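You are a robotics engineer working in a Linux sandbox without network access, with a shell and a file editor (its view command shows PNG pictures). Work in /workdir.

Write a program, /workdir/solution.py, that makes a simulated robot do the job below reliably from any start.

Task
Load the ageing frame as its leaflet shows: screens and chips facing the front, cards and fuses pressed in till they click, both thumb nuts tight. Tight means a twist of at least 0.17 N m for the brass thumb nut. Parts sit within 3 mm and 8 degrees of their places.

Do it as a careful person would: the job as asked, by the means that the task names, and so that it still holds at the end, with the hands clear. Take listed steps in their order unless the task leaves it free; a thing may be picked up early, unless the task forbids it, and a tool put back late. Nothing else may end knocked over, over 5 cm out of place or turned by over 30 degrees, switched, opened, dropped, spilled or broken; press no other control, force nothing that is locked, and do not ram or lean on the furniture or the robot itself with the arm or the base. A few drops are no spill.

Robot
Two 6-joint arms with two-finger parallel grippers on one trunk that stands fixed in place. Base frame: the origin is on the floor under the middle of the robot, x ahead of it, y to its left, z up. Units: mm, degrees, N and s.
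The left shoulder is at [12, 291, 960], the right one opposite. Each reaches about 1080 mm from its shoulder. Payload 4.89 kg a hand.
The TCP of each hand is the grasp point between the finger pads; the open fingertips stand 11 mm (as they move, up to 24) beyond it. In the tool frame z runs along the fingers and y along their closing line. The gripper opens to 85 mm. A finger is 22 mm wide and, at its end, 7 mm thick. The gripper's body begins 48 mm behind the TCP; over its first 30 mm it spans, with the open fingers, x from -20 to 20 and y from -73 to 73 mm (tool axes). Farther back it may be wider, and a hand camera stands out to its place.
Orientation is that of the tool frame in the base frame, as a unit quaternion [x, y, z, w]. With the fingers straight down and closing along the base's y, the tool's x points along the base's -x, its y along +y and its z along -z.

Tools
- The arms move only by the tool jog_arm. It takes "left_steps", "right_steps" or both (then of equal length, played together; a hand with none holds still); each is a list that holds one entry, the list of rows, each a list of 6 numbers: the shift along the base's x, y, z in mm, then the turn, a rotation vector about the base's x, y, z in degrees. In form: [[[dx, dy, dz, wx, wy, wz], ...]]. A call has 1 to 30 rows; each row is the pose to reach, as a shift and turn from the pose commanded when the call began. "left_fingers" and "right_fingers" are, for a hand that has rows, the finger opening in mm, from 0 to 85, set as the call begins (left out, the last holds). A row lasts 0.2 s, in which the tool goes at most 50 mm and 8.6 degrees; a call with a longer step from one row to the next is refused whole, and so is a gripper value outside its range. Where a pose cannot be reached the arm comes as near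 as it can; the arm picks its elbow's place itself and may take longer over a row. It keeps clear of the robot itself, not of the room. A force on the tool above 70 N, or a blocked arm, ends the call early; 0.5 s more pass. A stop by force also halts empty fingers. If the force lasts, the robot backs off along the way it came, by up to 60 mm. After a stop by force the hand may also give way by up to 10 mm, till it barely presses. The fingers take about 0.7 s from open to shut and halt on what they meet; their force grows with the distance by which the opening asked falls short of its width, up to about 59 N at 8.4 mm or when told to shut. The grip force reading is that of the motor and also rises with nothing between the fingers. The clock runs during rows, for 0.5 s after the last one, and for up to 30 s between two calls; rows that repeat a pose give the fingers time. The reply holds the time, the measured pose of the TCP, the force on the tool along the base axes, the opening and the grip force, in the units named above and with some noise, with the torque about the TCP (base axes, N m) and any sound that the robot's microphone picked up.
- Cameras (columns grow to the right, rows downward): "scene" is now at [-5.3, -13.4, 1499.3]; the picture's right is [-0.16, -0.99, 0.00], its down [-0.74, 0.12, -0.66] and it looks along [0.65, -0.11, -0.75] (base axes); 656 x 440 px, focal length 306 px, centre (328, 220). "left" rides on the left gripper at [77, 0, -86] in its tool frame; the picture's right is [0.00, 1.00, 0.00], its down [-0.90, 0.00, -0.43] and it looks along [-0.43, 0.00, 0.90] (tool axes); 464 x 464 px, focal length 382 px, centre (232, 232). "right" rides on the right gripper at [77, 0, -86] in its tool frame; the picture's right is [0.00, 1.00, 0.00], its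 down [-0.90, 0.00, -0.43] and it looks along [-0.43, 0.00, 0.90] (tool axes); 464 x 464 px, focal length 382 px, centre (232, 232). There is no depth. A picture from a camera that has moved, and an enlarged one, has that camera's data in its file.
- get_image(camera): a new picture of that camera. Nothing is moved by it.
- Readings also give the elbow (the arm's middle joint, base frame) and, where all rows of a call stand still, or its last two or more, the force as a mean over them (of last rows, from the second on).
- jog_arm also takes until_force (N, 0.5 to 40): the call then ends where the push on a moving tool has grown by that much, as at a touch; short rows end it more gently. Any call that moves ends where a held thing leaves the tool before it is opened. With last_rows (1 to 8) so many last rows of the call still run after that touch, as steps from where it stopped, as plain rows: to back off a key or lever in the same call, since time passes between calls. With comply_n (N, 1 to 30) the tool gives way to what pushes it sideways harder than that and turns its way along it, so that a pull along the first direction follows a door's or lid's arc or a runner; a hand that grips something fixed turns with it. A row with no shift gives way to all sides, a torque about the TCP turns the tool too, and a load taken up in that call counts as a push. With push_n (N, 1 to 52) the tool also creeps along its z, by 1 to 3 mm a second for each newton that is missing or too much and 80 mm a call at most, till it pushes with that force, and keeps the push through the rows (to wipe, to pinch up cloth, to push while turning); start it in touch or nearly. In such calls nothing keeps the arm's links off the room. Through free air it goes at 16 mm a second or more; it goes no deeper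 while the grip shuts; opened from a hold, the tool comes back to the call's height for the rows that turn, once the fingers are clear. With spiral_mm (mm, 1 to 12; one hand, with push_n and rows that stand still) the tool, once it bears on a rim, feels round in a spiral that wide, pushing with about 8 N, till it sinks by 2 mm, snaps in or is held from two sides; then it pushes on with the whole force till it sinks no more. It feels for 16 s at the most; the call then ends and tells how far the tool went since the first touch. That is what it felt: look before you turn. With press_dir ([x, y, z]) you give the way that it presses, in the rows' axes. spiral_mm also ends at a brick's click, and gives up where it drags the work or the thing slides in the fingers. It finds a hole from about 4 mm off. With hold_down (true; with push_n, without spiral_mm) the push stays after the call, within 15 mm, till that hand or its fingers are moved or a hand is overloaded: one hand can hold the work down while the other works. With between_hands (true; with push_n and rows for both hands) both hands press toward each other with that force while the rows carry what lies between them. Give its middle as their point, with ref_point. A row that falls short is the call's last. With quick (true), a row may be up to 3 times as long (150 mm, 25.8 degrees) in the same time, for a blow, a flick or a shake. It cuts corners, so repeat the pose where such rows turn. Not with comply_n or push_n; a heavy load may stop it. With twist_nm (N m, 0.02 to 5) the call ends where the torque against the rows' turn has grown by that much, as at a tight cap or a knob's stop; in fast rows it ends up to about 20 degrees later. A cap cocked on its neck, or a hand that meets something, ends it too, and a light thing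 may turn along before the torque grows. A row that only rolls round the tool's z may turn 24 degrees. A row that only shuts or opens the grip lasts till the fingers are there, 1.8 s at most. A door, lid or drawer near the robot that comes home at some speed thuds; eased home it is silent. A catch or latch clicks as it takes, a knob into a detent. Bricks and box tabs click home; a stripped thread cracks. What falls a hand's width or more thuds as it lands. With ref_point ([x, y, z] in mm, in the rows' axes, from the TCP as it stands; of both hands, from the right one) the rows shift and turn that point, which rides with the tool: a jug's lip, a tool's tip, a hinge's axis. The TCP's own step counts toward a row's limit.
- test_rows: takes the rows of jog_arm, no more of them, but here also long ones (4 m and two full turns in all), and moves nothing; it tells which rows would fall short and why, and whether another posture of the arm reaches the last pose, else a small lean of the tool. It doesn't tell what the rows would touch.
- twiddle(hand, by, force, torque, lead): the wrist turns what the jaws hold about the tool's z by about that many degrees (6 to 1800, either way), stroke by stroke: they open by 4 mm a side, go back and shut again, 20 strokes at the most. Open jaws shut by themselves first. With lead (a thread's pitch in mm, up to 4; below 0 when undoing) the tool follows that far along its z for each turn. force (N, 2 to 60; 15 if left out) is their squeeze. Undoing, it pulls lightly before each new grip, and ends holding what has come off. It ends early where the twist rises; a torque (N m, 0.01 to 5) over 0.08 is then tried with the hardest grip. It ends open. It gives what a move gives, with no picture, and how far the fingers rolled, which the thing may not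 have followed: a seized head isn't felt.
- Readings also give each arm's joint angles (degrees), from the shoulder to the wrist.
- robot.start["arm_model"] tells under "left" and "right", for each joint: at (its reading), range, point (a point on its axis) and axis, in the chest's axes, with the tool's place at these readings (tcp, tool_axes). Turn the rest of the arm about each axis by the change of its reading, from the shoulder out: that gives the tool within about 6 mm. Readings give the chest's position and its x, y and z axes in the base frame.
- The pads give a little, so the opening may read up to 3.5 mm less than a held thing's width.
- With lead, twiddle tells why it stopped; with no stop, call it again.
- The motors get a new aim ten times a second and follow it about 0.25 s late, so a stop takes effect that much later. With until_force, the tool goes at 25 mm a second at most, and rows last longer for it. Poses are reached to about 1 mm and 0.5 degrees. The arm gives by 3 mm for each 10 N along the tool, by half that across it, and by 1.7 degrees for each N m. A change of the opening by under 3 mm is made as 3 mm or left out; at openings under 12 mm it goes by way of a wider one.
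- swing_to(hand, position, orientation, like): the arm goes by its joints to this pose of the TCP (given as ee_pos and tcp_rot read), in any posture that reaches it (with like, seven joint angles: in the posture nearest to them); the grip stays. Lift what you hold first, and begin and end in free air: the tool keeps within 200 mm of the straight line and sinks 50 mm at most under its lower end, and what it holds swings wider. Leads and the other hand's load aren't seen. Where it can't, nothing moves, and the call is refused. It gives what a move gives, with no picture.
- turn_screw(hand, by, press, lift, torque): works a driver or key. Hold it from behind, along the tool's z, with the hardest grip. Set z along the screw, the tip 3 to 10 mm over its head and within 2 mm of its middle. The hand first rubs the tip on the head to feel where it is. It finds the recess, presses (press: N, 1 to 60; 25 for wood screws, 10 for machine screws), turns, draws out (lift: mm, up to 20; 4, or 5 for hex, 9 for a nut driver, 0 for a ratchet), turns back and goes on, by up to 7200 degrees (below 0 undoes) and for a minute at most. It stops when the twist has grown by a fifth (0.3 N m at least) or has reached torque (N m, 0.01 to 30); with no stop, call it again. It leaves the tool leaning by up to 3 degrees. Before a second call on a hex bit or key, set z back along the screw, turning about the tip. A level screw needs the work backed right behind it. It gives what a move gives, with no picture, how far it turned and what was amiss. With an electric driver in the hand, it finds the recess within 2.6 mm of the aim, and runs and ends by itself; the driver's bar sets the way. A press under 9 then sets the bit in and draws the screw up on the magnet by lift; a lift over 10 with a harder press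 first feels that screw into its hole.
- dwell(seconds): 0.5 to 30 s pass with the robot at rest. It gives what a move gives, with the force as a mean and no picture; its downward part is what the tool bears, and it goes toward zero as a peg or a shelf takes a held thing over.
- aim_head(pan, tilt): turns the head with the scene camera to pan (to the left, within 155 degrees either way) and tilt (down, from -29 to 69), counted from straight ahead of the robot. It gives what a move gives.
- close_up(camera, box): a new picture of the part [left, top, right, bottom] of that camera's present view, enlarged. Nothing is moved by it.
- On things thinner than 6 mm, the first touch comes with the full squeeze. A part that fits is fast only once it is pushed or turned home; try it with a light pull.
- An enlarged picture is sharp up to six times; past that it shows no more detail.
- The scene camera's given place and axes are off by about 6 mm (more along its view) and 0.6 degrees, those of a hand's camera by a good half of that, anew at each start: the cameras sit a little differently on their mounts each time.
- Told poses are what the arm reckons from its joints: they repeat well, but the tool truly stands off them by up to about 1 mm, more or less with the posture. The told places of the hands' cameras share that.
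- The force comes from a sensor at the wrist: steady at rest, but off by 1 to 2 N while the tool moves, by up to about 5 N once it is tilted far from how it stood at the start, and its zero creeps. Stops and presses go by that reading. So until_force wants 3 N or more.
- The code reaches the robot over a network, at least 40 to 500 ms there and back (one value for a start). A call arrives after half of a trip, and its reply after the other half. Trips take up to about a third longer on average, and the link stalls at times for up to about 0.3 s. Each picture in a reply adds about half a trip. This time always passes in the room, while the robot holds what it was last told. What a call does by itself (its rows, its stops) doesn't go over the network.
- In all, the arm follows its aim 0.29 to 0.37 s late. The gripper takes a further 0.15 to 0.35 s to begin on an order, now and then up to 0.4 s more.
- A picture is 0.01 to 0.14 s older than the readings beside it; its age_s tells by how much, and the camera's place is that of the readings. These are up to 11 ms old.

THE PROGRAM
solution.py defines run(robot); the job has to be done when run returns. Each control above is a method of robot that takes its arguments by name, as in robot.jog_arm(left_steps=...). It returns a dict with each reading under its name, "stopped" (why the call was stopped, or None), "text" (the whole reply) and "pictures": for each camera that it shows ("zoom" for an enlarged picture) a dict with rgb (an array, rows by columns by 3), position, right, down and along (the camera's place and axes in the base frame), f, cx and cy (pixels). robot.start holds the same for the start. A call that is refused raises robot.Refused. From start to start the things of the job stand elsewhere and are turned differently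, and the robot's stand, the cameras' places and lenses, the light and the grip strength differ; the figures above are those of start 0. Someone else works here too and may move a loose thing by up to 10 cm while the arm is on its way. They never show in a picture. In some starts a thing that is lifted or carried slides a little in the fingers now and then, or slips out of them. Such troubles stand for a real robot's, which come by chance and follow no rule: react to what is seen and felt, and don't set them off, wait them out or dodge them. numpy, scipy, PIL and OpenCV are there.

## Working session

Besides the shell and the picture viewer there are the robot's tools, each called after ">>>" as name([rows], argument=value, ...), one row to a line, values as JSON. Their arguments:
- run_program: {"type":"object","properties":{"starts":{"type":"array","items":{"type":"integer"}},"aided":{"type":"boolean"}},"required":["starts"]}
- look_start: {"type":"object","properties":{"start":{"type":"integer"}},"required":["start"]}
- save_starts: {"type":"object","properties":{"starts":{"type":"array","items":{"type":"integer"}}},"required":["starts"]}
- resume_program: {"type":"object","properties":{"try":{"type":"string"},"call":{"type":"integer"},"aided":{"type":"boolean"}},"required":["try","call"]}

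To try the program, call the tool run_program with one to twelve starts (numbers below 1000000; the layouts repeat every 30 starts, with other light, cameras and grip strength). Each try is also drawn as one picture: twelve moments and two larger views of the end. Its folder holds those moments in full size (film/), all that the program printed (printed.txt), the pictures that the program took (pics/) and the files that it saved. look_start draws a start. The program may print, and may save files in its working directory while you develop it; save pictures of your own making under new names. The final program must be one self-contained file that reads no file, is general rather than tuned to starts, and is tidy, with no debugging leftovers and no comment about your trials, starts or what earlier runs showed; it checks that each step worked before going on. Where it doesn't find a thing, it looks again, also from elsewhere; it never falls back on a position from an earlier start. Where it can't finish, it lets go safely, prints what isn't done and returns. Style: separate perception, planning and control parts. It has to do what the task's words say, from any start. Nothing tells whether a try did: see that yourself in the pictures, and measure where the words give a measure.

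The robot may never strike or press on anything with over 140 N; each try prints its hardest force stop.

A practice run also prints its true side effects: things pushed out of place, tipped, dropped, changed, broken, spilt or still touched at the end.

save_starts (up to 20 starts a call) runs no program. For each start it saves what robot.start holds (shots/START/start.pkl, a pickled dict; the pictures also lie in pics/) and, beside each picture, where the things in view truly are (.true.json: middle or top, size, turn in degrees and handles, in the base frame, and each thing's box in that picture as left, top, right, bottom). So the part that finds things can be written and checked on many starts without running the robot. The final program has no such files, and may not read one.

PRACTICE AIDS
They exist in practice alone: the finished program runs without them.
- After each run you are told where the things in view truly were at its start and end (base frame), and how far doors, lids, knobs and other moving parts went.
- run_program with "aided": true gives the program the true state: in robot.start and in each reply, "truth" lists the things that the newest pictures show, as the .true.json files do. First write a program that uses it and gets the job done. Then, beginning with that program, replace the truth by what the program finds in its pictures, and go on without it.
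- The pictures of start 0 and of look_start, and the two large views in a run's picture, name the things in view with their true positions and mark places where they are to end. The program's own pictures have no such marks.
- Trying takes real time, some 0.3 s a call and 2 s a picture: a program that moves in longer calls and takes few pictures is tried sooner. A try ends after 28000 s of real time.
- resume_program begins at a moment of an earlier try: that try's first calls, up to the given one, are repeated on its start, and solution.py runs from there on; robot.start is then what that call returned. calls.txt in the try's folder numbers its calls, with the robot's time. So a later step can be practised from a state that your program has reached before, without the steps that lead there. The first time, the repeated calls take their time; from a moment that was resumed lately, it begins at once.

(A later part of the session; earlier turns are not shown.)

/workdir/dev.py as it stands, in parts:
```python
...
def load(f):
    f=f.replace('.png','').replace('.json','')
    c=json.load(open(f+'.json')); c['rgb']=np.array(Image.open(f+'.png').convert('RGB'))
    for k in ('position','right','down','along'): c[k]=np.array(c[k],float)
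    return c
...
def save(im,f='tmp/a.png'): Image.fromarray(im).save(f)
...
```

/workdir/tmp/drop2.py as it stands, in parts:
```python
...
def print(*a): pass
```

>>> run_program(starts=[720,753,787,820,851,899,914,946,977,1008,1039,1070])

```text
start 720: the program ran to its end; ended at 1525 s after 603 calls; force stops 0; side effects: none; picture: runs/061_start720/film.png
truly, at the start (base frame, mm): brown module cradle middle [517.0, -243.0, 766.0], turned 160.0 degrees; burn-in display middle [423.0, -120.0, 774.0], turned -45.0 degrees; brown module cradle middle [563.0, 57.0, 766.0], turned -47.0 degrees; burn-in display middle [447.0, -96.0, 774.0], turned -45.0 degrees; brown module cradle middle [671.0, 185.0, 766.0], turned 90.0 degrees; burn-in display middle [471.0, -72.0, 774.0], turned -45.0 degrees; brown module cradle middle [643.0, 98.0, 766.0], turned -47.0 degrees; burn-in display middle [495.0, -48.0, 774.0], turned -45.0 degrees; red clamp bar middle [767.0, -87.0, 744.0], turned -46.0 degrees; purple blade fuse middle [693.0, -394.0, 743.0], turned 154.0 degrees; green driver card middle [848.0, -323.0, 766.0], turned -45.0 degrees; purple blade fuse middle [779.0, -467.0, 743.0], turned -172.0 degrees; green driver card middle [872.0, -299.0, 766.0], turned -45.0 degrees; purple blade fuse middle [757.0, -383.0, 747.0], turned -42.0 degrees; green driver card middle [920.0, -251.0, 766.0], turned -45.0 degrees; purple blade fuse middle [800.0, -353.0, 755.0], turned -45.0 degrees
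truly, at the end (base frame, mm): brown module cradle middle [588.0, -186.0, 794.0], turned -45.0 degrees; burn-in display middle [718.0, -248.0, 804.0], turned -45.0 degrees; brown module cradle middle [683.0, -282.0, 794.0], turned -45.0 degrees; burn-in display middle [622.0, -152.0, 804.0], turned -45.0 degrees; brown module cradle middle [718.0, -248.0, 794.0], turned -45.0 degrees; burn-in display middle [684.0, -283.0, 804.0], turned -45.0 degrees; brown module cradle middle [621.0, -152.0, 794.0], turned -45.0 degrees; burn-in display middle [588.0, -186.0, 804.0], turned -45.0 degrees; red clamp bar middle [729.0, -141.0, 817.0], turned -45.0 degrees; purple blade fuse middle [740.0, -209.0, 779.0], turned 135.0 degrees; green driver card middle [800.0, -212.0, 790.0], turned -45.0 degrees; purple blade fuse middle [709.0, -178.0, 779.0], turned 135.0 degrees; green driver card middle [706.0, -118.0, 790.0], turned -45.0 degrees; purple blade fuse middle [772.0, -240.0, 779.0], turned 135.0 degrees; green driver card middle [737.0, -149.0, 790.0], turned -45.0 degrees; purple blade fuse middle [678.0, -147.0, 779.0], turned -45.0 degrees
The frame is loaded.

start 753: the program ran to its end; ended at 1668 s after 622 calls; force stops 0; side effects: none; picture: runs/061_start753/film.png
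truly, at the start (base frame, mm): brown module cradle middle [531.0, 3.0, 766.0], turned 134.0 degrees; burn-in display middle [423.0, -120.0, 774.0], turned -45.0 degrees; brown module cradle middle [576.0, 42.0, 766.0], turned 138.0 degrees; burn-in display middle [447.0, -96.0, 774.0], turned -45.0 degrees; brown module cradle middle [395.0, -37.0, 766.0], turned 36.0 degrees; burn-in display middle [471.0, -72.0, 774.0], turned -45.0 degrees; brown module cradle middle [610.0, 126.0, 766.0], turned -58.0 degrees; burn-in display middle [495.0, -48.0, 774.0], turned -45.0 degrees; red clamp bar middle [773.0, -39.0, 744.0], turned 139.0 degrees; purple blade fuse middle [728.0, -425.0, 755.0], turned -45.0 degrees; green driver card middle [848.0, -323.0, 766.0], turned -45.0 degrees; purple blade fuse middle [784.0, -460.0, 743.0], turned 64.0 degrees; green driver card middle [872.0, -299.0, 766.0], turned -45.0 degrees; purple blade fuse middle [781.0, -402.0, 745.0], turned 169.0 degrees; green driver card middle [920.0, -251.0, 766.0], turned -45.0 degrees; purple blade fuse middle [800.0, -353.0, 755.0], turned -45.0 degrees
truly, at the end (base frame, mm): brown module cradle middle [621.0, -152.0, 794.0], turned -45.0 degrees; burn-in display middle [718.0, -248.0, 804.0], turned -45.0 degrees; brown module cradle middle [683.0, -282.0, 794.0], turned -45.0 degrees; burn-in display middle [621.0, -152.0, 804.0], turned -45.0 degrees; brown module cradle middle [587.0, -186.0, 794.0], turned -45.0 degrees; burn-in display middle [684.0, -283.0, 804.0], turned -45.0 degrees; brown module cradle middle [717.0, -248.0, 794.0], turned -45.0 degrees; burn-in display middle [587.0, -186.0, 804.0], turned -45.0 degrees; red clamp bar middle [728.0, -140.0, 817.0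], turned 135.0 degrees; purple blade fuse middle [678.0, -146.0, 779.0], turned -45.0 degrees; green driver card middle [800.0, -212.0, 790.0], turned -45.0 degrees; purple blade fuse middle [740.0, -209.0, 779.0], turned 135.0 degrees; green driver card middle [769.0, -180.0, 790.0], turned -45.0 degrees; purple blade fuse middle [772.0, -240.0, 779.0], turned 135.0 degrees; green driver card middle [737.0, -149.0, 790.0], turned -45.0 degrees; purple blade fuse middle [709.0, -177.0, 779.0], turned -45.0 degrees
The frame is loaded.

start 787: the program ran to its end; ended at 1688 s after 584 calls; force stops 0; side effects: none; picture: runs/061_start787/film.png
truly, at the start (base frame, mm): brown module cradle middle [490.0, 26.0, 766.0], turned -44.0 degrees; burn-in display middle [387.0, -85.0, 774.0], turned -45.0 degrees; brown module cradle middle [513.0, 70.0, 766.0], turned -44.0 degrees; burn-in display middle [411.0, -61.0, 774.0], turned -45.0 degrees; brown module cradle middle [557.0, 116.0, 766.0], turned -60.0 degrees; burn-in display middle [436.0, -37.0, 774.0], turned -45.0 degrees; brown module cradle middle [621.0, 196.0, 766.0], turned 19.0 degrees; burn-in display middle [460.0, -13.0, 774.0], turned -45.0 degrees; red clamp bar middle [758.0, -19.0, 744.0], turned -41.0 degrees; purple blade fuse middle [738.0, -421.0, 743.0], turned 74.0 degrees; green driver card middle [812.0, -288.0, 766.0], turned -45.0 degrees; purple blade fuse middle [617.0, -379.0, 743.0], turned 92.0 degrees; green driver card middle [836.0, -264.0, 766.0], turned -45.0 degrees; purple blade fuse middle [740.0, -342.0, 755.0], turned -45.0 degrees; green driver card middle [885.0, -216.0, 766.0], turned -45.0 degrees; purple blade fuse middle [764.0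, -317.0, 755.0], turned -45.0 degrees
truly, at the end (base frame, mm): brown module cradle middle [552.0, -150.0, 794.0], turned -45.0 degrees; burn-in display middle [683.0, -213.0, 804.0], turned -45.0 degrees; brown module cradle middle [586.0, -117.0, 794.0], turned -45.0 degrees; burn-in display middle [587.0, -117.0, 804.0], turned -45.0 degrees; brown module cradle middle [648.0, -246.0, 794.0], turned -45.0 degrees; burn-in display middle [648.0, -247.0, 804.0], turned -45.0 degrees; brown module cradle middle [682.0, -213.0, 794.0], turned -45.0 degrees; burn-in display middle [552.0, -151.0, 804.0], turned -45.0 degrees; red clamp bar middle [694.0, -105.0, 817.0], turned -45.0 degrees; purple blade fuse middle [705.0, -173.0, 779.0], turned 135.0 degrees; green driver card middle [671.0, -83.0, 790.0], turned -45.0 degrees; purple blade fuse middle [736.0, -205.0, 779.0], turned 135.0 degrees; green driver card middle [702.0, -114.0, 790.0], turned -45.0 degrees; purple blade fuse middle [643.0, -111.0, 779.0], turned -45.0 degrees; green driver card middle [733.0, -145.0, 790.0], turned -45.0 degrees; purple blade fuse middle [674.0, -142.0, 779.0], turned -45.0 degrees
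The frame is loaded.

start 820: the program ran to its end; ended at 1551 s after 580 calls; force stops 0; side effects: none; picture: runs/061_start820/film.png
truly, at the start (base frame, mm): brown module cradle middle [506.0, 92.0, 766.0], turned -146.0 degrees; burn-in display middle [458.0, -85.0, 774.0], turned -45.0 degrees; brown module cradle middle [770.0, -33.0, 766.0], turned -37.0 degrees; burn-in display middle [482.0, -61.0, 774.0], turned -45.0 degrees; brown module cradle middle [647.0, 94.0, 766.0], turned -41.0 degrees; burn-in display middle [506.0, -37.0, 774.0], turned -45.0 degrees; brown module cradle middle [673.0, 151.0, 766.0], turned -36.0 degrees; burn-in display middle [530.0, -13.0, 774.0], turned -45.0 degrees; red clamp bar middle [841.0, -30.0, 744.0], turned -42.0 degrees; purple blade fuse middle [729.0, -367.0, 743.0], turned 53.0 degrees; green driver card middle [883.0, -288.0, 766.0], turned -45.0 degrees; purple blade fuse middle [762.0, -368.0, 746.0], turned -138.0 degrees; green driver card middle [907.0, -264.0, 766.0], turned -45.0 degrees; purple blade fuse middle [811.0, -342.0, 755.0], turned -45.0 degrees; green driver card middle [955.0, -216.0, 766.0], turned -45.0 degrees; purple blade fuse middle [835.0, -318.0, 755.0], turned -45.0 degrees
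truly, at the end (base frame, mm): brown module cradle middle [657.0, -117.0, 794.0], turned -45.0 degrees; burn-in display middle [754.0, -214.0, 804.0], turned -45.0 degrees; brown module cradle middle [623.0, -151.0, 794.0], turned -45.0 degrees; burn-in display middle [657.0, -117.0, 804.0], turned -45.0 degrees; brown module cradle middle [719.0, -246.0, 794.0], turned -45.0 degrees; burn-in display middle [720.0, -247.0, 804.0], turned -45.0 degrees; brown module cradle middle [753.0, -213.0, 794.0], turned -45.0 degrees; burn-in display middle [623.0, -151.0, 804.0], turned -45.0 degrees; red clamp bar middle [765.0, -106.0, 817.0], turned -45.0 degrees; purple blade fuse middle [776.0, -174.0, 779.0], turned 135.0 degrees; green driver card middle [773.0, -114.0, 790.0], turned -45.0 degrees; purple blade fuse middle [807.0, -205.0, 779.0], turned 135.0 degrees; green driver card middle [742.0, -83.0, 790.0], turned -45.0 degrees; purple blade fuse middle [714.0, -111.0, 779.0], turned -45.0 degrees; green driver card middle [804.0, -145.0, 790.0], turned -45.0 degrees; purple blade fuse middle [744.0, -142.0, 779.0], turned -45.0 degrees
The frame is loaded.

start 851: the program ran to its end; ended at 1784 s after 639 calls; force stops 0; side effects: none; picture: runs/061_start851/film.png
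truly, at the start (base frame, mm): brown module cradle middle [523.0, -51.0, 766.0], turned -40.0 degrees; burn-in display middle [423.0, -191.0, 774.0], turned -45.0 degrees; brown module cradle middle [560.0, -26.0, 766.0], turned -47.0 degrees; burn-in display middle [447.0, -167.0, 774.0], turned -45.0 degrees; brown module cradle middle [601.0, -6.0, 766.0], turned -42.0 degrees; burn-in display middle [471.0, -143.0, 774.0], turned -45.0 degrees; brown module cradle middle [611.0, 67.0, 766.0], turned -25.0 degrees; burn-in display middle [495.0, -119.0, 774.0], turned -45.0 degrees; red clamp bar middle [785.0, -148.0, 744.0], turned 124.0 degrees; purple blade fuse middle [708.0, -508.0, 746.0], turned -152.0 degrees; green driver card middle [848.0, -394.0, 766.0], turned -45.0 degrees; purple blade fuse middle [752.0, -472.0, 755.0], turned -45.0 degrees; green driver card middle [872.0, -370.0, 766.0], turned -45.0 degrees; purple blade fuse middle [752.0, -443.0, 745.0], turned 115.0 degrees; green driver card middle [920.0, -322.0, 766.0], turned -45.0 degrees; purple blade fuse middle [800.0, -424.0, 755.0], turned -45.0 degrees
truly, at the end (base frame, mm): brown module cradle middle [621.0, -223.0, 794.0], turned -45.0 degrees; burn-in display middle [719.0, -319.0, 804.0], turned -45.0 degrees; brown module cradle middle [683.0, -353.0, 794.0], turned -45.0 degrees; burn-in display middle [621.0, -224.0, 804.0], turned -45.0 degrees; brown module cradle middle [587.0, -257.0, 794.0], turned -45.0 degrees; burn-in display middle [683.0, -354.0, 804.0], turned -45.0 degrees; brown module cradle middle [717.0, -319.0, 794.0], turned -45.0 degrees; burn-in display middle [587.0, -257.0, 804.0], turned -45.0 degrees; red clamp bar middle [728.0, -211.0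, 817.0], turned 135.0 degrees; purple blade fuse middle [741.0, -280.0, 779.0], turned 135.0 degrees; green driver card middle [706.0, -189.0, 790.0], turned -45.0 degrees; purple blade fuse middle [678.0, -217.0, 779.0], turned -45.0 degrees; green driver card middle [769.0, -251.0, 790.0], turned -45.0 degrees; purple blade fuse middle [772.0, -311.0, 779.0], turned 135.0 degrees; green driver card middle [800.0, -282.0, 790.0], turned -45.0 degrees; purple blade fuse middle [709.0, -249.0, 779.0], turned -45.0 degrees
fuse 3: the fingers didn't get hold of it
fuse 4: the fingers didn't get hold of it
The frame is loaded.

start 899: the program ran to its end; ended at 1408 s after 570 calls; force stops 0; side effects: none; picture: runs/061_start899/film.png
truly, at the start (base frame, mm): brown module cradle middle [448.0, -60.0, 766.0], turned -36.0 degrees; burn-in display middle [352.0, -191.0, 774.0], turned -45.0 degrees; brown module cradle middle [494.0, 1.0, 766.0], turned -45.0 degrees; burn-in display middle [376.0, -167.0, 774.0], turned -45.0 degrees; brown module cradle middle [721.0, -92.0, 766.0], turned 136.0 degrees; burn-in display middle [400.0, -143.0, 774.0], turned -45.0 degrees; brown module cradle middle [562.0, 50.0, 766.0], turned -39.0 degrees; burn-in display middle [424.0, -119.0, 774.0], turned -45.0 degrees; red clamp bar middle [715.0, -157.0, 744.0], turned -47.0 degrees; purple blade fuse middle [632.0, -508.0, 745.0], turned 88.0 degrees; green driver card middle [777.0, -394.0, 766.0], turned -45.0 degrees; purple blade fuse middle [595.0, -500.0, 743.0], turned -134.0 degrees; green driver card middle [801.0, -370.0, 766.0], turned -45.0 degrees; purple blade fuse middle [705.0, -448.0, 755.0], turned -45.0 degrees; green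 driver card middle [849.0, -322.0, 766.0], turned -45.0 degrees; purple blade fuse middle [729.0, -424.0, 755.0], turned -45.0 degrees
truly, at the end (base frame, mm): brown module cradle middle [517.0, -257.0, 794.0], turned -45.0 degrees; burn-in display middle [551.0, -223.0, 804.0], turned -45.0 degrees; brown module cradle middle [550.0, -223.0, 794.0], turned -45.0 degrees; burn-in display middle [647.0, -320.0, 804.0], turned -45.0 degrees; brown module cradle middle [613.0, -353.0, 794.0], turned -45.0 degrees; burn-in display middle [613.0, -353.0, 804.0], turned -45.0 degrees; brown module cradle middle [647.0, -319.0, 794.0], turned -45.0 degrees; burn-in display middle [517.0, -257.0, 804.0], turned -45.0 degrees; red clamp bar middle [659.0, -212.0, 817.0], turned -45.0 degrees; purple blade fuse middle [701.0, -311.0, 779.0], turned 135.0 degrees; green driver card middle [698.0, -251.0, 790.0], turned -45.0 degrees; purple blade fuse middle [670.0, -279.0, 779.0], turned 135.0 degrees; green driver card middle [667.0, -220.0, 790.0], turned -45.0 degrees; purple blade fuse middle [608.0, -217.0, 779.0], turned -45.0 degrees; green driver card middle [636.0, -189.0, 790.0], turned -45.0 degrees; purple blade fuse middle [639.0, -249.0, 779.0], turned -45.0 degrees
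fuse 3: the grip doesn't suit
The frame is loaded.

start 914: the program ran to its end; ended at 1723 s after 644 calls; force stops 0; side effects: none; picture: runs/061_start914/film.png
truly, at the start (base frame, mm): brown module cradle middle [520.0, 83.0, 766.0], turned -51.0 degrees; burn-in display middle [423.0, -50.0, 774.0], turned -45.0 degrees; brown module cradle middle [570.0, 103.0, 766.0], turned -53.0 degrees; burn-in display middle [447.0, -25.0, 774.0], turned -45.0 degrees; brown module cradle middle [618.0, 155.0, 766.0], turned -44.0 degrees; burn-in display middle [471.0, -1.0, 774.0], turned -45.0 degrees; brown module cradle middle [647.0, 193.0, 766.0], turned 145.0 degrees; burn-in display middle [495.0, 23.0, 774.0], turned -45.0 degrees; red clamp bar middle [791.0, 2.0, 744.0], turned -48.0 degrees; purple blade fuse middle [728.0, -354.0, 755.0], turned -45.0 degrees; green driver card middle [848.0, -253.0, 766.0], turned -45.0 degrees; purple blade fuse middle [752.0, -330.0, 755.0], turned -45.0 degrees; green driver card middle [872.0, -229.0, 766.0], turned -45.0 degrees; purple blade fuse middle [776.0, -306.0, 755.0], turned -45.0 degrees; green driver card middle [920.0, -181.0, 766.0], turned -45.0 degrees; purple blade fuse middle [800.0, -282.0, 755.0], turned -45.0 degrees
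truly, at the end (base frame, mm): brown module cradle middle [588.0, -115.0, 794.0], turned -45.0 degrees; burn-in display middle [717.0, -178.0, 804.0], turned -45.0 degrees; brown module cradle middle [622.0, -81.0, 794.0], turned -45.0 degrees; burn-in display middle [622.0, -82.0, 804.0], turned -45.0 degrees; brown module cradle middle [717.0, -178.0, 794.0], turned -45.0 degrees; burn-in display middle [684.0, -212.0, 804.0], turned -45.0 degrees; brown module cradle middle [684.0, -212.0, 794.0], turned -45.0 degrees; burn-in display middle [588.0, -115.0, 804.0], turned -45.0 degrees; red clamp bar middle [729.0, -70.0, 817.0], turned -45.0 degrees; purple blade fuse middle [772.0, -169.0, 779.0], turned 135.0 degrees; green driver card middle [769.0, -110.0, 790.0], turned -45.0 degrees; purple blade fuse middle [678.0, -76.0, 779.0], turned -45.0 degrees; green driver card middle [737.0, -79.0, 790.0], turned -45.0 degrees; purple blade fuse middle [709.0, -107.0, 779.0], turned -45.0 degrees; green driver card middle [706.0, -48.0, 790.0], turned -45.0 degrees; purple blade fuse middle [741.0, -138.0, 779.0], turned -45.0 degrees
fuse 1: it slipped out of the fingers
thumb nut 1: it slipped out of the fingers
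thumb nut 2: it slipped out of the fingers
The frame is loaded.

start 946: the program ran to its end; ended at 1361 s after 538 calls; force stops 0; side effects: none; picture: runs/061_start946/film.png
truly, at the start (base frame, mm): brown module cradle middle [557.0, 107.0, 766.0], turned -40.0 degrees; burn-in display middle [458.0, -14.0, 774.0], turned -45.0 degrees; brown module cradle middle [589.0, 143.0, 766.0], turned -52.0 degrees; burn-in display middle [482.0, 10.0, 774.0], turned -45.0 degrees; brown module cradle middle [618.0, 214.0, 766.0], turned 133.0 degrees; burn-in display middle [506.0, 34.0, 774.0], turned -45.0 degrees; brown module cradle middle [675.0, 240.0, 766.0], turned -46.0 degrees; burn-in display middle [530.0, 58.0, 774.0], turned -45.0 degrees; red clamp bar middle [838.0, 41.0, 744.0], turned -44.0 degrees; purple blade fuse middle [763.0, -319.0, 755.0], turned -45.0 degrees; green driver card middle [883.0, -217.0, 766.0], turned -45.0 degrees; purple blade fuse middle [711.0, -289.0, 743.0], turned -136.0 degrees; green driver card middle [907.0, -193.0, 766.0], turned -45.0 degrees; purple blade fuse middle [811.0, -271.0, 755.0], turned -45.0 degrees; green driver card middle [955.0, -145.0, 766.0], turned -45.0 degrees; purple blade fuse middle [835.0, -247.0, 755.0], turned -45.0 degrees
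truly, at the end (base frame, mm): brown module cradle middle [623.0, -80.0, 794.0], turned -45.0 degrees; burn-in display middle [754.0, -143.0, 804.0], turned -45.0 degrees; brown module cradle middle [656.0, -46.0, 794.0], turned -45.0 degrees; burn-in display middle [656.0, -46.0, 804.0], turned -45.0 degrees; brown module cradle middle [719.0, -177.0, 794.0], turned -45.0 degrees; burn-in display middle [719.0, -177.0, 804.0], turned -45.0 degrees; brown module cradle middle [753.0, -142.0, 794.0], turned -45.0 degrees; burn-in display middle [623.0, -81.0, 804.0], turned -45.0 degrees; red clamp bar middle [764.0, -35.0, 817.0], turned -45.0 degrees; purple blade fuse middle [713.0, -40.0, 779.0], turned -45.0 degrees; green driver card middle [773.0, -43.0, 790.0], turned -45.0 degrees; purple blade fuse middle [807.0, -134.0, 779.0], turned 135.0 degrees; green driver card middle [742.0, -12.0, 790.0], turned -45.0 degrees; purple blade fuse middle [745.0, -72.0, 779.0], turned -45.0 degrees; green driver card middle [804.0, -74.0, 790.0], turned -45.0 degrees; purple blade fuse middle [776.0, -103.0, 779.0], turned -45.0 degrees
thumb nut 2: the fingers didn't get hold of it
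The frame is loaded.

start 977: the program ran to its end; ended at 1291 s after 501 calls; force stops 0; side effects: none; picture: runs/061_start977/film.png
truly, at the start (base frame, mm): brown module cradle middle [554.0, 66.0, 766.0], turned -46.0 degrees; burn-in display middle [423.0, -50.0, 774.0], turned -45.0 degrees; brown module cradle middle [565.0, 129.0, 766.0], turned -44.0 degrees; burn-in display middle [447.0, -25.0, 774.0], turned -45.0 degrees; brown module cradle middle [636.0, 131.0, 766.0], turned -60.0 degrees; burn-in display middle [471.0, -1.0, 774.0], turned -45.0 degrees; brown module cradle middle [714.0, 300.0, 766.0], turned 42.0 degrees; burn-in display middle [495.0, 23.0, 774.0], turned -45.0 degrees; red clamp bar middle [797.0, -24.0, 744.0], turned -44.0 degrees; purple blade fuse middle [728.0, -354.0, 755.0], turned -45.0 degrees; green driver card middle [848.0, -253.0, 766.0], turned -45.0 degrees; purple blade fuse middle [752.0, -330.0, 755.0], turned -45.0 degrees; green driver card middle [872.0, -229.0, 766.0], turned -45.0 degrees; purple blade fuse middle [776.0, -306.0, 755.0], turned -45.0 degrees; green driver card middle [920.0, -181.0, 766.0], turned -45.0 degrees; purple blade fuse middle [800.0, -282.0, 755.0], turned -45.0 degrees
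truly, at the end (base frame, mm): brown module cradle middle [621.0, -81.0, 794.0], turned -45.0 degrees; burn-in display middle [718.0, -178.0, 804.0], turned -45.0 degrees; brown module cradle middle [718.0, -178.0, 794.0], turned -45.0 degrees; burn-in display middle [622.0, -81.0, 804.0], turned -45.0 degrees; brown module cradle middle [683.0, -211.0, 794.0], turned -45.0 degrees; burn-in display middle [684.0, -211.0, 804.0], turned -45.0 degrees; brown module cradle middle [587.0, -115.0, 794.0], turned -45.0 degrees; burn-in display middle [588.0, -115.0, 804.0], turned -45.0 degrees; red clamp bar middle [730.0, -70.0, 817.0], turned -45.0 degrees; purple blade fuse middle [678.0, -76.0, 779.0], turned -45.0 degrees; green driver card middle [769.0, -110.0, 790.0], turned -45.0 degrees; purple blade fuse middle [709.0, -107.0, 779.0], turned -45.0 degrees; green driver card middle [706.0, -48.0, 790.0], turned -45.0 degrees; purple blade fuse middle [740.0, -138.0, 779.0], turned -45.0 degrees; green driver card middle [737.0, -79.0, 790.0], turned -45.0 degrees; purple blade fuse middle [772.0, -169.0, 779.0], turned -45.0 degrees
The frame is loaded.

start 1008: the program ran to its end; ended at 1375 s after 514 calls; force stops 0; side effects: none; picture: runs/061_start1008/film.png
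truly, at the start (base frame, mm): brown module cradle middle [555.0, -22.0, 766.0], turned -36.0 degrees; burn-in display middle [458.0, -156.0, 774.0], turned -45.0 degrees; brown module cradle middle [601.0, 4.0, 766.0], turned -46.0 degrees; burn-in display middle [482.0, -132.0, 774.0], turned -45.0 degrees; brown module cradle middle [636.0, 38.0, 766.0], turned -36.0 degrees; burn-in display middle [506.0, -108.0, 774.0], turned -45.0 degrees; brown module cradle middle [679.0, 146.0, 766.0], turned -161.0 degrees; burn-in display middle [530.0, -83.0, 774.0], turned -45.0 degrees; red clamp bar middle [818.0, -97.0, 744.0], turned 133.0 degrees; purple blade fuse middle [763.0, -460.0, 755.0], turned -45.0 degrees; green driver card middle [883.0, -359.0, 766.0], turned -45.0 degrees; purple blade fuse middle [787.0, -436.0, 755.0], turned -45.0 degrees; green driver card middle [907.0, -335.0, 766.0], turned -45.0 degrees; purple blade fuse middle [811.0, -412.0, 755.0], turned -45.0 degrees; green driver card middle [955.0, -287.0, 766.0], turned -45.0 degrees; purple blade fuse middle [835.0, -388.0, 755.0], turned -45.0 degrees
truly, at the end (base frame, mm): brown module cradle middle [623.0, -221.0, 794.0], turned -45.0 degrees; burn-in display middle [754.0, -283.0, 804.0], turned -45.0 degrees; brown module cradle middle [657.0, -187.0, 794.0], turned -45.0 degrees; burn-in display middle [657.0, -187.0, 804.0], turned -45.0 degrees; brown module cradle middle [753.0, -284.0, 794.0], turned -45.0 degrees; burn-in display middle [719.0, -318.0, 804.0], turned -45.0 degrees; brown module cradle middle [719.0, -318.0, 794.0], turned -45.0 degrees; burn-in display middle [623.0, -221.0, 804.0], turned -45.0 degrees; red clamp bar middle [764.0, -175.0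, 817.0], turned 135.0 degrees; purple blade fuse middle [714.0, -182.0, 780.0], turned -45.0 degrees; green driver card middle [773.0, -185.0, 790.0], turned -45.0 degrees; purple blade fuse middle [745.0, -213.0, 779.0], turned -45.0 degrees; green driver card middle [804.0, -216.0, 790.0], turned -45.0 degrees; purple blade fuse middle [776.0, -244.0, 779.0], turned -45.0 degrees; green driver card middle [742.0, -154.0, 790.0], turned -45.0 degrees; purple blade fuse middle [807.0, -275.0, 779.0], turned -45.0 degrees
thumb nut 1: it doesn't lie as it was last seen
The frame is loaded.

start 1039: the program ran to its end; ended at 1704 s after 588 calls; force stops 0; side effects: none; picture: runs/061_start1039/film.png
truly, at the start (base frame, mm): brown module cradle middle [566.0, 110.0, 766.0], turned -43.0 degrees; burn-in display middle [458.0, -14.0, 774.0], turned -45.0 degrees; brown module cradle middle [602.0, 134.0, 766.0], turned -49.0 degrees; burn-in display middle [482.0, 10.0, 774.0], turned -45.0 degrees; brown module cradle middle [635.0, 202.0, 766.0], turned -33.0 degrees; burn-in display middle [506.0, 34.0, 774.0], turned -45.0 degrees; brown module cradle middle [771.0, 133.0, 766.0], turned 132.0 degrees; burn-in display middle [530.0, 58.0, 774.0], turned -45.0 degrees; red clamp bar middle [831.0, 9.0, 744.0], turned -47.0 degrees; purple blade fuse middle [763.0, -319.0, 755.0], turned -45.0 degrees; green driver card middle [883.0, -217.0, 766.0], turned -45.0 degrees; purple blade fuse middle [746.0, -340.0, 745.0], turned -106.0 degrees; green driver card middle [907.0, -193.0, 766.0], turned -45.0 degrees; purple blade fuse middle [771.0, -275.0, 743.0], turned 42.0 degrees; green driver card middle [955.0, -145.0, 766.0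], turned -45.0 degrees; purple blade fuse middle [835.0, -247.0, 755.0], turned -45.0 degrees
truly, at the end (base frame, mm): brown module cradle middle [622.0, -80.0, 794.0], turned -45.0 degrees; burn-in display middle [753.0, -143.0, 804.0], turned -45.0 degrees; brown module cradle middle [656.0, -46.0, 794.0], turned -45.0 degrees; burn-in display middle [656.0, -47.0, 804.0], turned -45.0 degrees; brown module cradle middle [752.0, -142.0, 794.0], turned -45.0 degrees; burn-in display middle [719.0, -177.0, 804.0], turned -45.0 degrees; brown module cradle middle [718.0, -176.0, 794.0], turned -45.0 degrees; burn-in display middle [622.0, -81.0, 804.0], turned -45.0 degrees; red clamp bar middle [764.0, -35.0, 817.0], turned -45.0 degrees; purple blade fuse middle [714.0, -41.0, 779.0], turned -45.0 degrees; green driver card middle [742.0, -12.0, 790.0], turned -45.0 degrees; purple blade fuse middle [807.0, -134.0, 779.0], turned 135.0 degrees; green driver card middle [773.0, -43.0, 790.0], turned -45.0 degrees; purple blade fuse middle [776.0, -103.0, 779.0], turned 135.0 degrees; green driver card middle [804.0, -74.0, 790.0], turned -45.0 degrees; purple blade fuse middle [745.0, -72.0, 779.0], turned -45.0 degrees
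clamp bar: the fingers didn't get hold of it
The frame is loaded.

start 1070: the program ran to its end; ended at 1369 s after 543 calls; force stops 0; side effects: none; picture: runs/061_start1070/film.png
truly, at the start (base frame, mm): brown module cradle middle [496.0, 29.0, 766.0], turned -51.0 degrees; burn-in display middle [387.0, -85.0, 774.0], turned -45.0 degrees; brown module cradle middle [523.0, 79.0, 766.0], turned -44.0 degrees; burn-in display middle [411.0, -61.0, 774.0], turned -45.0 degrees; brown module cradle middle [572.0, 91.0, 766.0], turned -43.0 degrees; burn-in display middle [435.0, -37.0, 774.0], turned -45.0 degrees; brown module cradle middle [630.0, 238.0, 766.0], turned -129.0 degrees; burn-in display middle [460.0, -13.0, 774.0], turned -45.0 degrees; red clamp bar middle [755.0, -44.0, 744.0], turned -32.0 degrees; purple blade fuse middle [692.0, -390.0, 755.0], turned -45.0 degrees; green driver card middle [812.0, -288.0, 766.0], turned -45.0 degrees; purple blade fuse middle [718.0, -443.0, 743.0], turned 58.0 degrees; green driver card middle [836.0, -264.0, 766.0], turned -45.0 degrees; purple blade fuse middle [740.0, -342.0, 755.0], turned -45.0 degrees; green driver card middle [884.0, -216.0, 766.0], turned -45.0 degrees; purple blade fuse middle [764.0, -318.0, 755.0], turned -45.0 degrees
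truly, at the end (base frame, mm): brown module cradle middle [552.0, -151.0, 794.0], turned -45.0 degrees; burn-in display middle [682.0, -213.0, 804.0], turned -45.0 degrees; brown module cradle middle [682.0, -213.0, 794.0], turned -45.0 degrees; burn-in display middle [586.0, -117.0, 804.0], turned -45.0 degrees; brown module cradle middle [648.0, -247.0, 794.0], turned -45.0 degrees; burn-in display middle [648.0, -247.0, 804.0], turned -45.0 degrees; brown module cradle middle [586.0, -117.0, 794.0], turned -45.0 degrees; burn-in display middle [552.0, -151.0, 804.0], turned -45.0 degrees; red clamp bar middle [693.0, -105.0, 817.0], turned -45.0 degrees; purple blade fuse middle [643.0, -111.0, 779.0], turned -45.0 degrees; green driver card middle [764.0, -176.0, 790.0], turned -45.0 degrees; purple blade fuse middle [736.0, -205.0, 779.0], turned 135.0 degrees; green driver card middle [733.0, -145.0, 790.0], turned -45.0 degrees; purple blade fuse middle [674.0, -142.0, 780.0], turned -45.0 degrees; green driver card middle [702.0, -114.0, 790.0], turned -45.0 degrees; purple blade fuse middle [705.0, -174.0, 779.0], turned -45.0 degrees
The frame is loaded.
```

```bash
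cd /workdir; cat tmp/endsheet.py; python3 tmp/endsheet.py 061; ls runs/061_start851 runs/061_start851/film
```

```text
import glob,sys,json
from PIL import Image, ImageDraw
run=sys.argv[1]
ds=sorted(glob.glob(f'/workdir/runs/{run}_start*'))
ims=[]
for d in ds:
    fs=sorted(glob.glob(d+'/pics/*_zoom.json'),key=lambda f:int(f.split('/')[-1].split('_')[0]))
    best=None
    for f in fs:
        j=json.load(open(f))
        p=j.get('position') or j.get('camera',{}).get('position')
        if p and p[2]>1400: best=f
    im=Image.open(best[:-5]+'.png').convert('RGB'); 
    print(d.split('/')[-1],best.split('/')[-1],im.size,len(fs))
    im.thumbnail((640,520)); ImageDraw.Draw(im).text((4,4),d.split('/')[-1],fill=(255,255,0)); ims.append(im)
for k in range(0,len(ims),6):
    S=Image.new('RGB',(1920,1040))
    for i,im in enumerate(ims[k:k+6]): S.paste(im,(640*(i%3),520*(i//3)))
    S.save(f'/workdir/tmp/end{k//6}.png')
061_start1008 569_zoom.json (656, 440) 104
061_start1039 651_zoom.json (656, 440) 114
061_start1070 599_zoom.json (656, 440) 105
061_start720 662_zoom.json (656, 440) 122
061_start753 681_zoom.json (656, 440) 120
061_start787 645_zoom.json (656, 440) 113
061_start820 638_zoom.json (656, 440) 116
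061_start851 698_zoom.json (656, 440) 130
061_start899 626_zoom.json (656, 440) 111
061_start914 707_zoom.json (656, 440) 135
061_start946 593_zoom.json (656, 440) 108
061_start977 554_zoom.json (656, 440) 95
runs/061_start851:
calls.txt
film
film.png
pics
printed.txt
solution.py

runs/061_start851/film:
00_0s.png
01_41s.png
02_112s.png
03_162s.png
04_228s.png
05_350s.png
06_526s.png
07_852s.png
08_996s.png
09_1231s.png
10_1570s.png
11_1784s.png
```

View /workdir/tmp/end0.png

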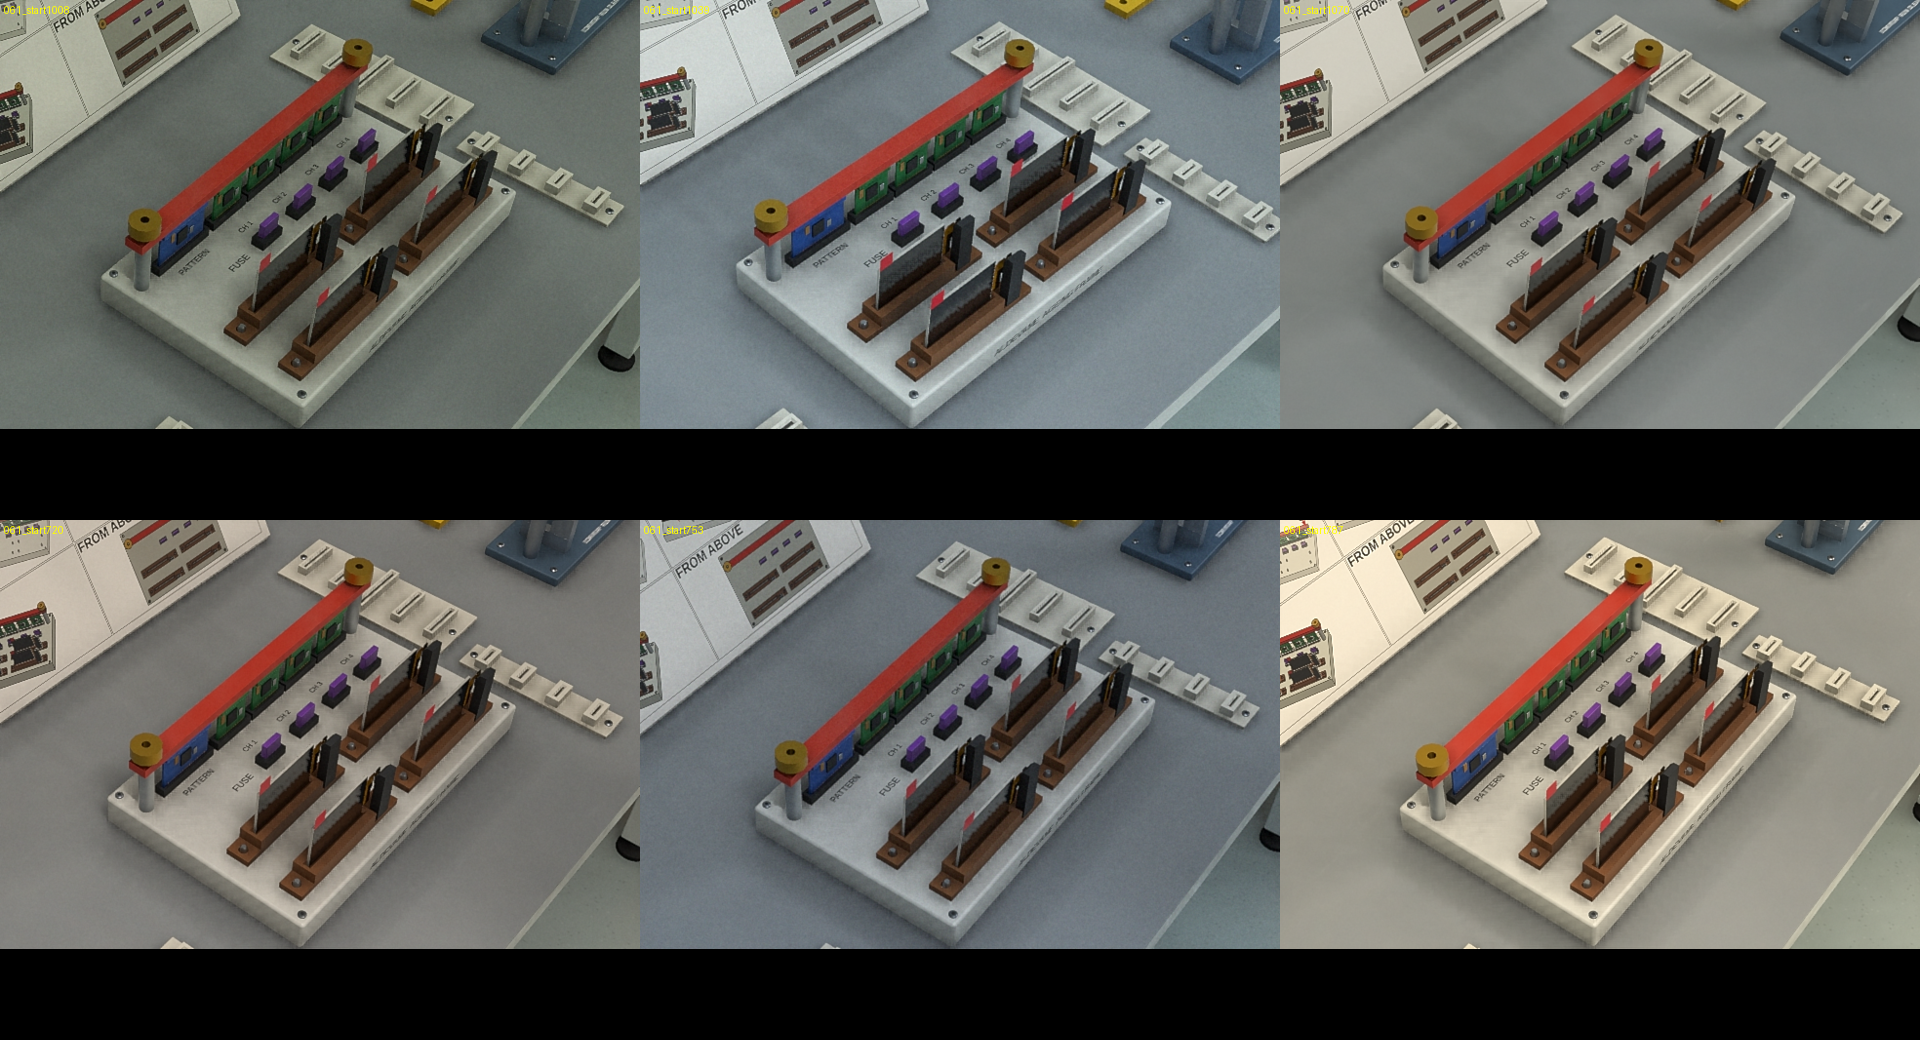

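View /workdir/tmp/end1.png

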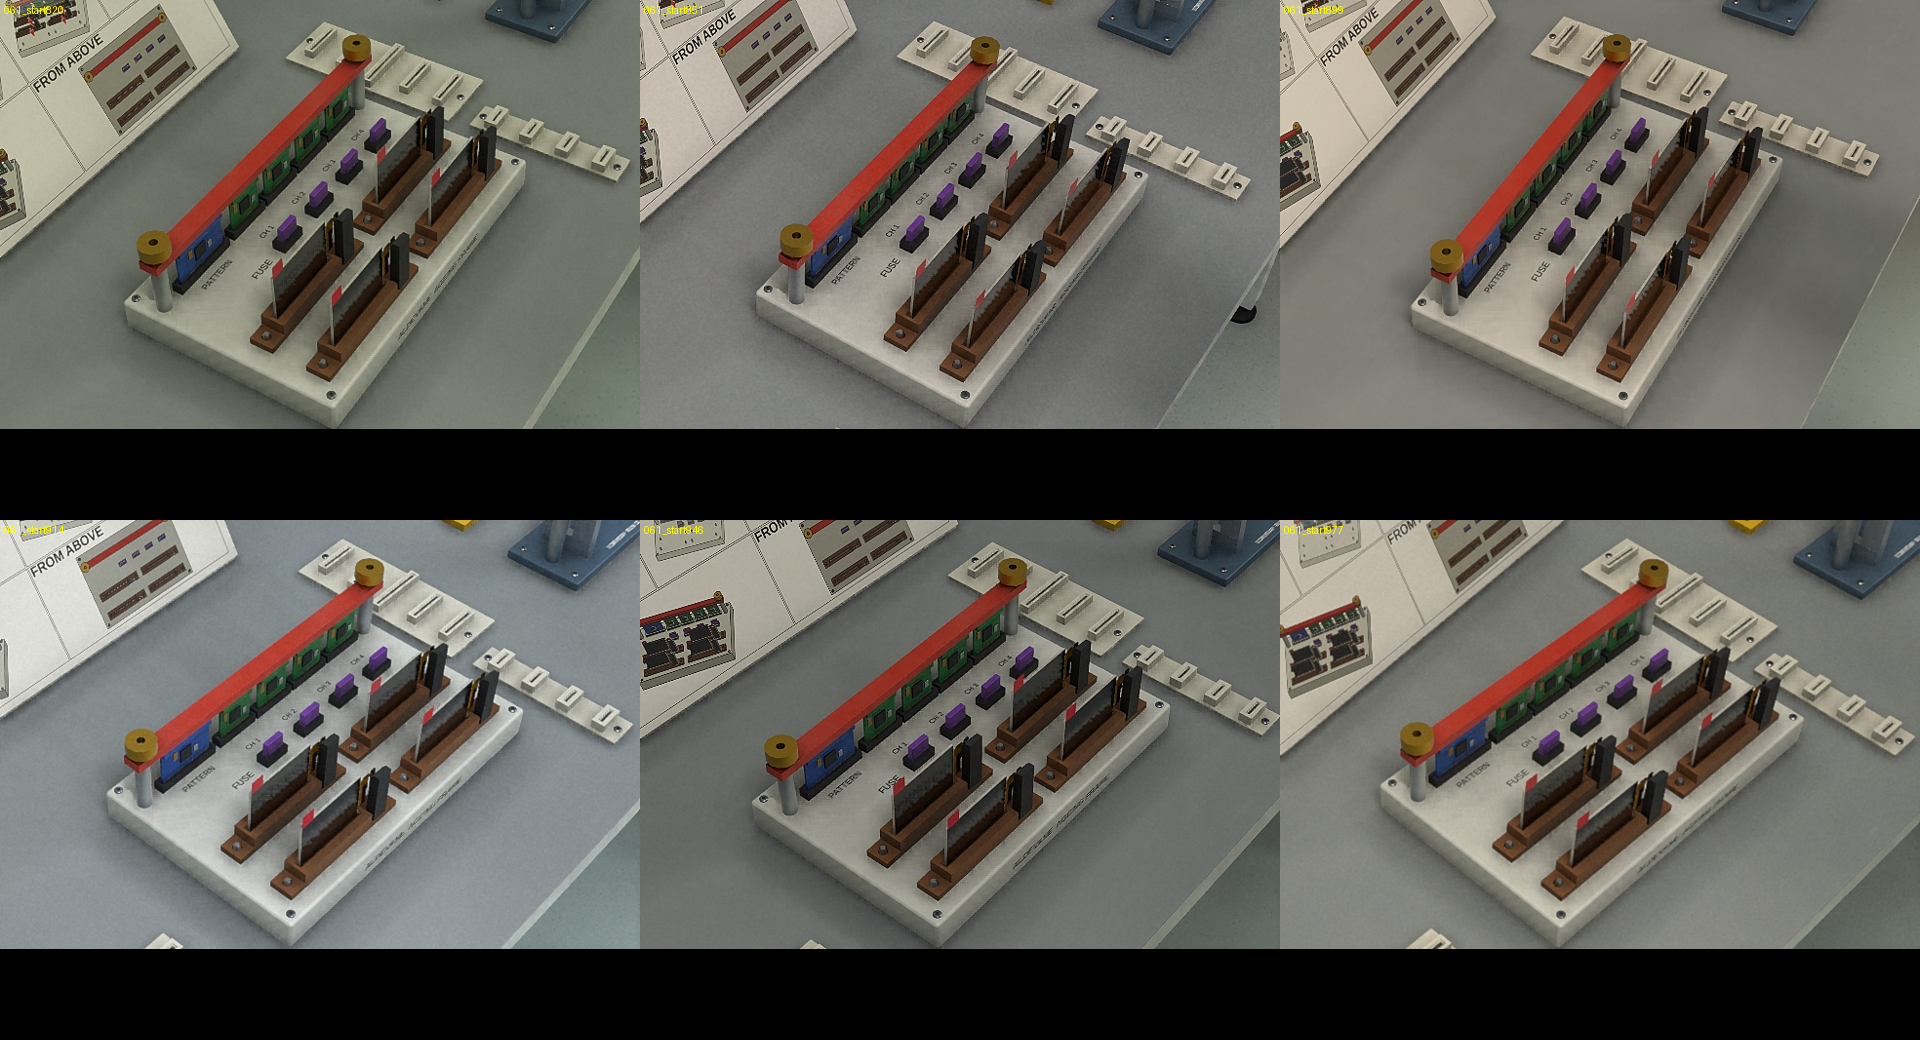

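```bash
cd /workdir && for s in 11 41 71 101 131 341 851; do for d in runs/0[3-6]*_start$s; do [ -f $d/printed.txt ] && echo "$d: $(tr '\n' '|' < $d/printed.txt | cut -c1-200)"; done; done; echo; sed -n 100,215p runs/061_start1008/calls.txt | awk '{printf "%s:%s:%s ", $1,$2,substr($4,1,5)}'; echo; grep -h "eased\|pressed home" runs/037_start133/log.txt | head -12
```

```text
runs/030_start101: 
runs/037_start131: The frame is loaded.|
runs/045_start341: fuse 2: it slipped out of the fingers|The frame is loaded.|
runs/061_start851: fuse 3: the fingers didn't get hold of it|fuse 4: the fingers didn't get hold of it|The frame is loaded.|

100:216.7:jog_a 101:216.8:close 102:220.0:jog_a 103:221.5:jog_a 104:222.9:jog_a 105:225.0:jog_a 106:227.1:jog_a 107:228.8:jog_a 108:230.7:jog_a 109:235.1:jog_a 110:235.3:close 111:235.6:close 112:240.7:jog_a 113:242.2:jog_a 114:243.5:jog_a 115:245.8:jog_a 116:250.0:jog_a 117:251.5:jog_a 118:253.6:jog_a 119:255.7:jog_a 120:255.9:close 121:263.1:jog_a 122:263.3:close 123:266.5:jog_a 124:268.0:jog_a 125:270.3:jog_a 126:272.4:jog_a 127:273.9:jog_a 128:275.8:jog_a 129:280.3:jog_a 130:280.5:close 131:280.8:close 132:285.7:jog_a 133:287.2:jog_a 134:288.5:jog_a 135:291.8:jog_a 136:294.2:jog_a 137:295.7:jog_a 138:297.8:jog_a 139:299.9:jog_a 140:300.1:close 141:307.0:jog_a 142:307.2:close 143:310.4:jog_a 144:311.8:jog_a 145:313.3:jog_a 146:315.6:jog_a 147:317.7:jog_a 148:319.4:jog_a 149:321.2:jog_a 150:325.2:jog_a 151:325.4:close 152:325.8:close 153:329.5:jog_a 154:330.8:jog_a 155:332.7:jog_a 156:335.6:jog_a 157:338.6:jog_a 158:340.1:jog_a 159:342.2:jog_a 160:343.5:jog_a 161:345.2:jog_a 162:345.3:close 163:348.9:jog_a 164:349.1:close 165:352.4:jog_a 166:353.9:jog_a 167:355.4:jog_a 168:356.8:jog_a 169:359.1:jog_a 170:361.2:jog_a 171:362.9:jog_a 172:364.8:jog_a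 173:368.4:jog_a 174:368.6:close 175:368.9:close 176:372.6:jog_a 177:374.1:jog_a 178:375.4:jog_a 179:377.3:jog_a 180:380.4:jog_a 181:383.4:jog_a 182:386.3:jog_a 183:388.2:jog_a 184:390.3:jog_a 185:391.7:jog_a 186:393.4:jog_a 187:393.6:close 188:396.9:jog_a 189:397.1:close 190:400.3:jog_a 191:401.9:jog_a 192:403.4:jog_a 193:404.8:jog_a 194:407.1:jog_a 195:409.2:jog_a 196:411.1:jog_a 197:413.0:jog_a 198:416.2:jog_a 199:416.4:close 200:416.7:close 201:420.5:jog_a 202:422.0:jog_a 203:423.9:jog_a 204:427.1:jog_a 205:429.9:jog_a 206:432.6:jog_a 207:434.3:jog_a 208:434.5:close 209:434.8:close 210:439.0:jog_a 211:440.4:jog_a 212:441.8:jog_a 213:443.6:jog_a 214:447.0:jog_a 215:449.9:jog_a 
[49 117s] eased [-87.86  63.19   0.15   0.12  -0.08   0.07]
[73 166s] eased [-32.05  63.31   0.27   0.18  -0.12   0.21]
[94 210s] eased [11.73 62.99  0.39 -0.18 -0.04  0.09]
[113 250s] eased [55.82 63.23  0.02 -0.21 -0.13 -0.19]
[134 296s] eased [100.43  63.1   -0.06   0.     0.07  -0.04]
[159 348s] eased [-31.46  23.06   0.56  -0.01  -0.12   0.01]
[182 393s] eased [12.46 23.05  0.47 -0.21 -0.02 -0.14]
[207 442s] eased [56.37 23.4   0.51 -0.02 -0.09  0.12]
[278 610s] eased [ 100.36   23.31    1.54   -0.07    0.   -179.88]
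```

```bash
cd /workdir && sed -n 175,330p runs/061_start851/calls.txt | awk '{printf "%s:%s:%s ", $1,$2,substr($4,1,1)}'; echo; python3 - <<'EOF'
import glob,json
from PIL import Image, ImageDraw
fs=sorted(glob.glob('/workdir/runs/061_start851/pics/*_zoom.json'),key=lambda f:int(f.split('/')[-1].split('_')[0]))
ims=[]
for f in fs:
    n=int(f.split('/')[-1].split('_')[0]); j=json.load(open(f)); p=j['position']
    if 215<=n<=370 and p[2]<1400:
        im=Image.open(f[:-5]+'.png').convert('RGB'); im.thumbnail((320,320)); ImageDraw.Draw(im).text((4,4),f"{n} t{j.get('time_s')}",fill=(255,255,0)); ims.append(im)
print(len(ims))
S=Image.new('RGB',(320*6,320*((len(ims)+5)//6)))
for i,im in enumerate(ims): S.paste(im,(320*(i%6),320*(i//6)))
S.save('/workdir/tmp/a.png')
EOF
```

```text
175:365.5:j 176:367.0:j 177:368.4:j 178:370.7:j 179:372.7:j 180:374.3:j 181:376.2:j 182:379.5:j 183:379.6:c 184:380.0:c 185:383.6:j 186:384.9:j 187:386.9:j 188:389.8:j 189:392.6:j 190:395.5:j 191:396.9:j 192:399.0:j 193:400.4:j 194:402.1:j 195:402.2:c 196:435.1:j 197:435.2:c 198:438.8:j 199:440.3:j 200:441.7:j 201:444.0:j 202:447.0:j 203:448.2:j 204:449.7:j 205:451.6:j 206:454.9:j 207:455.0:c 208:455.2:c 209:460.2:j 210:461.6:j 211:464.3:j 212:465.7:j 213:467.8:j 214:489.3:j 215:489.4:c 216:493.9:j 217:494.1:c 218:526.2:j 219:526.3:c 220:529.7:j 221:531.1:j 222:532.6:j 223:534.8:j 224:537.6:j 225:538.9:j 226:540.4:j 227:542.0:j 228:544.0:j 229:566.2:j 230:566.3:c 231:570.7:j 232:570.9:c 233:579.3:j 234:579.4:c 235:590.3:j 236:590.4:c 237:590.6:c 238:590.8:c 239:591.0:c 240:612.4:j 241:612.5:c 242:616.9:j 243:617.0:c 244:636.1:j 245:636.3:c 246:639.6:j 247:641.0:j 248:642.5:j 249:643.9:j 250:646.2:j 251:649.0:j 252:650.3:j 253:651.9:j 254:653.7:j 255:659.7:j 256:659.9:c 257:660.1:c 258:664.0:j 259:665.5:j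 260:666.9:j 261:668.2:j 262:671.7:j 263:671.8:c 264:672.0:c 265:675.4:j 266:677.5:j 267:687.0:j 268:687.1:c 269:690.3:j 270:691.7:j 271:693.1:j 272:694.6:j 273:696.6:j 274:698.7:j 275:700.3:j 276:702.2:j 277:705.3:j 278:705.4:c 279:705.7:c 280:709.0:j 281:710.5:j 282:711.7:j 283:713.6:j 284:716.5:j 285:719.2:j 286:721.9:j 287:723.6:j 288:723.7:c 289:724.0:c 290:727.2:j 291:728.7:j 292:729.9:j 293:731.5:j 294:734.8:j 295:737.5:j 296:740.3:j 297:741.7:j 298:743.7:j 299:745.2:j 300:747.6:j 301:747.7:c 302:760.8:j 303:760.9:c 304:765.3:j 305:765.4:c 306:774.1:j 307:774.4:c 308:777.6:j 309:779.0:j 310:780.5:j 311:781.9:j 312:784.0:j 313:786.8:j 314:788.2:j 315:789.7:j 316:791.1:j 317:793.2:j 318:803.3:j 319:803.4:c 320:807.8:j 321:807.9:c 322:821.6:j 323:821.8:c 324:825.1:j 325:826.5:j 326:828.7:j 327:831.4:j 328:832.6:j 329:834.2:j 330:836.1:j 
25
```

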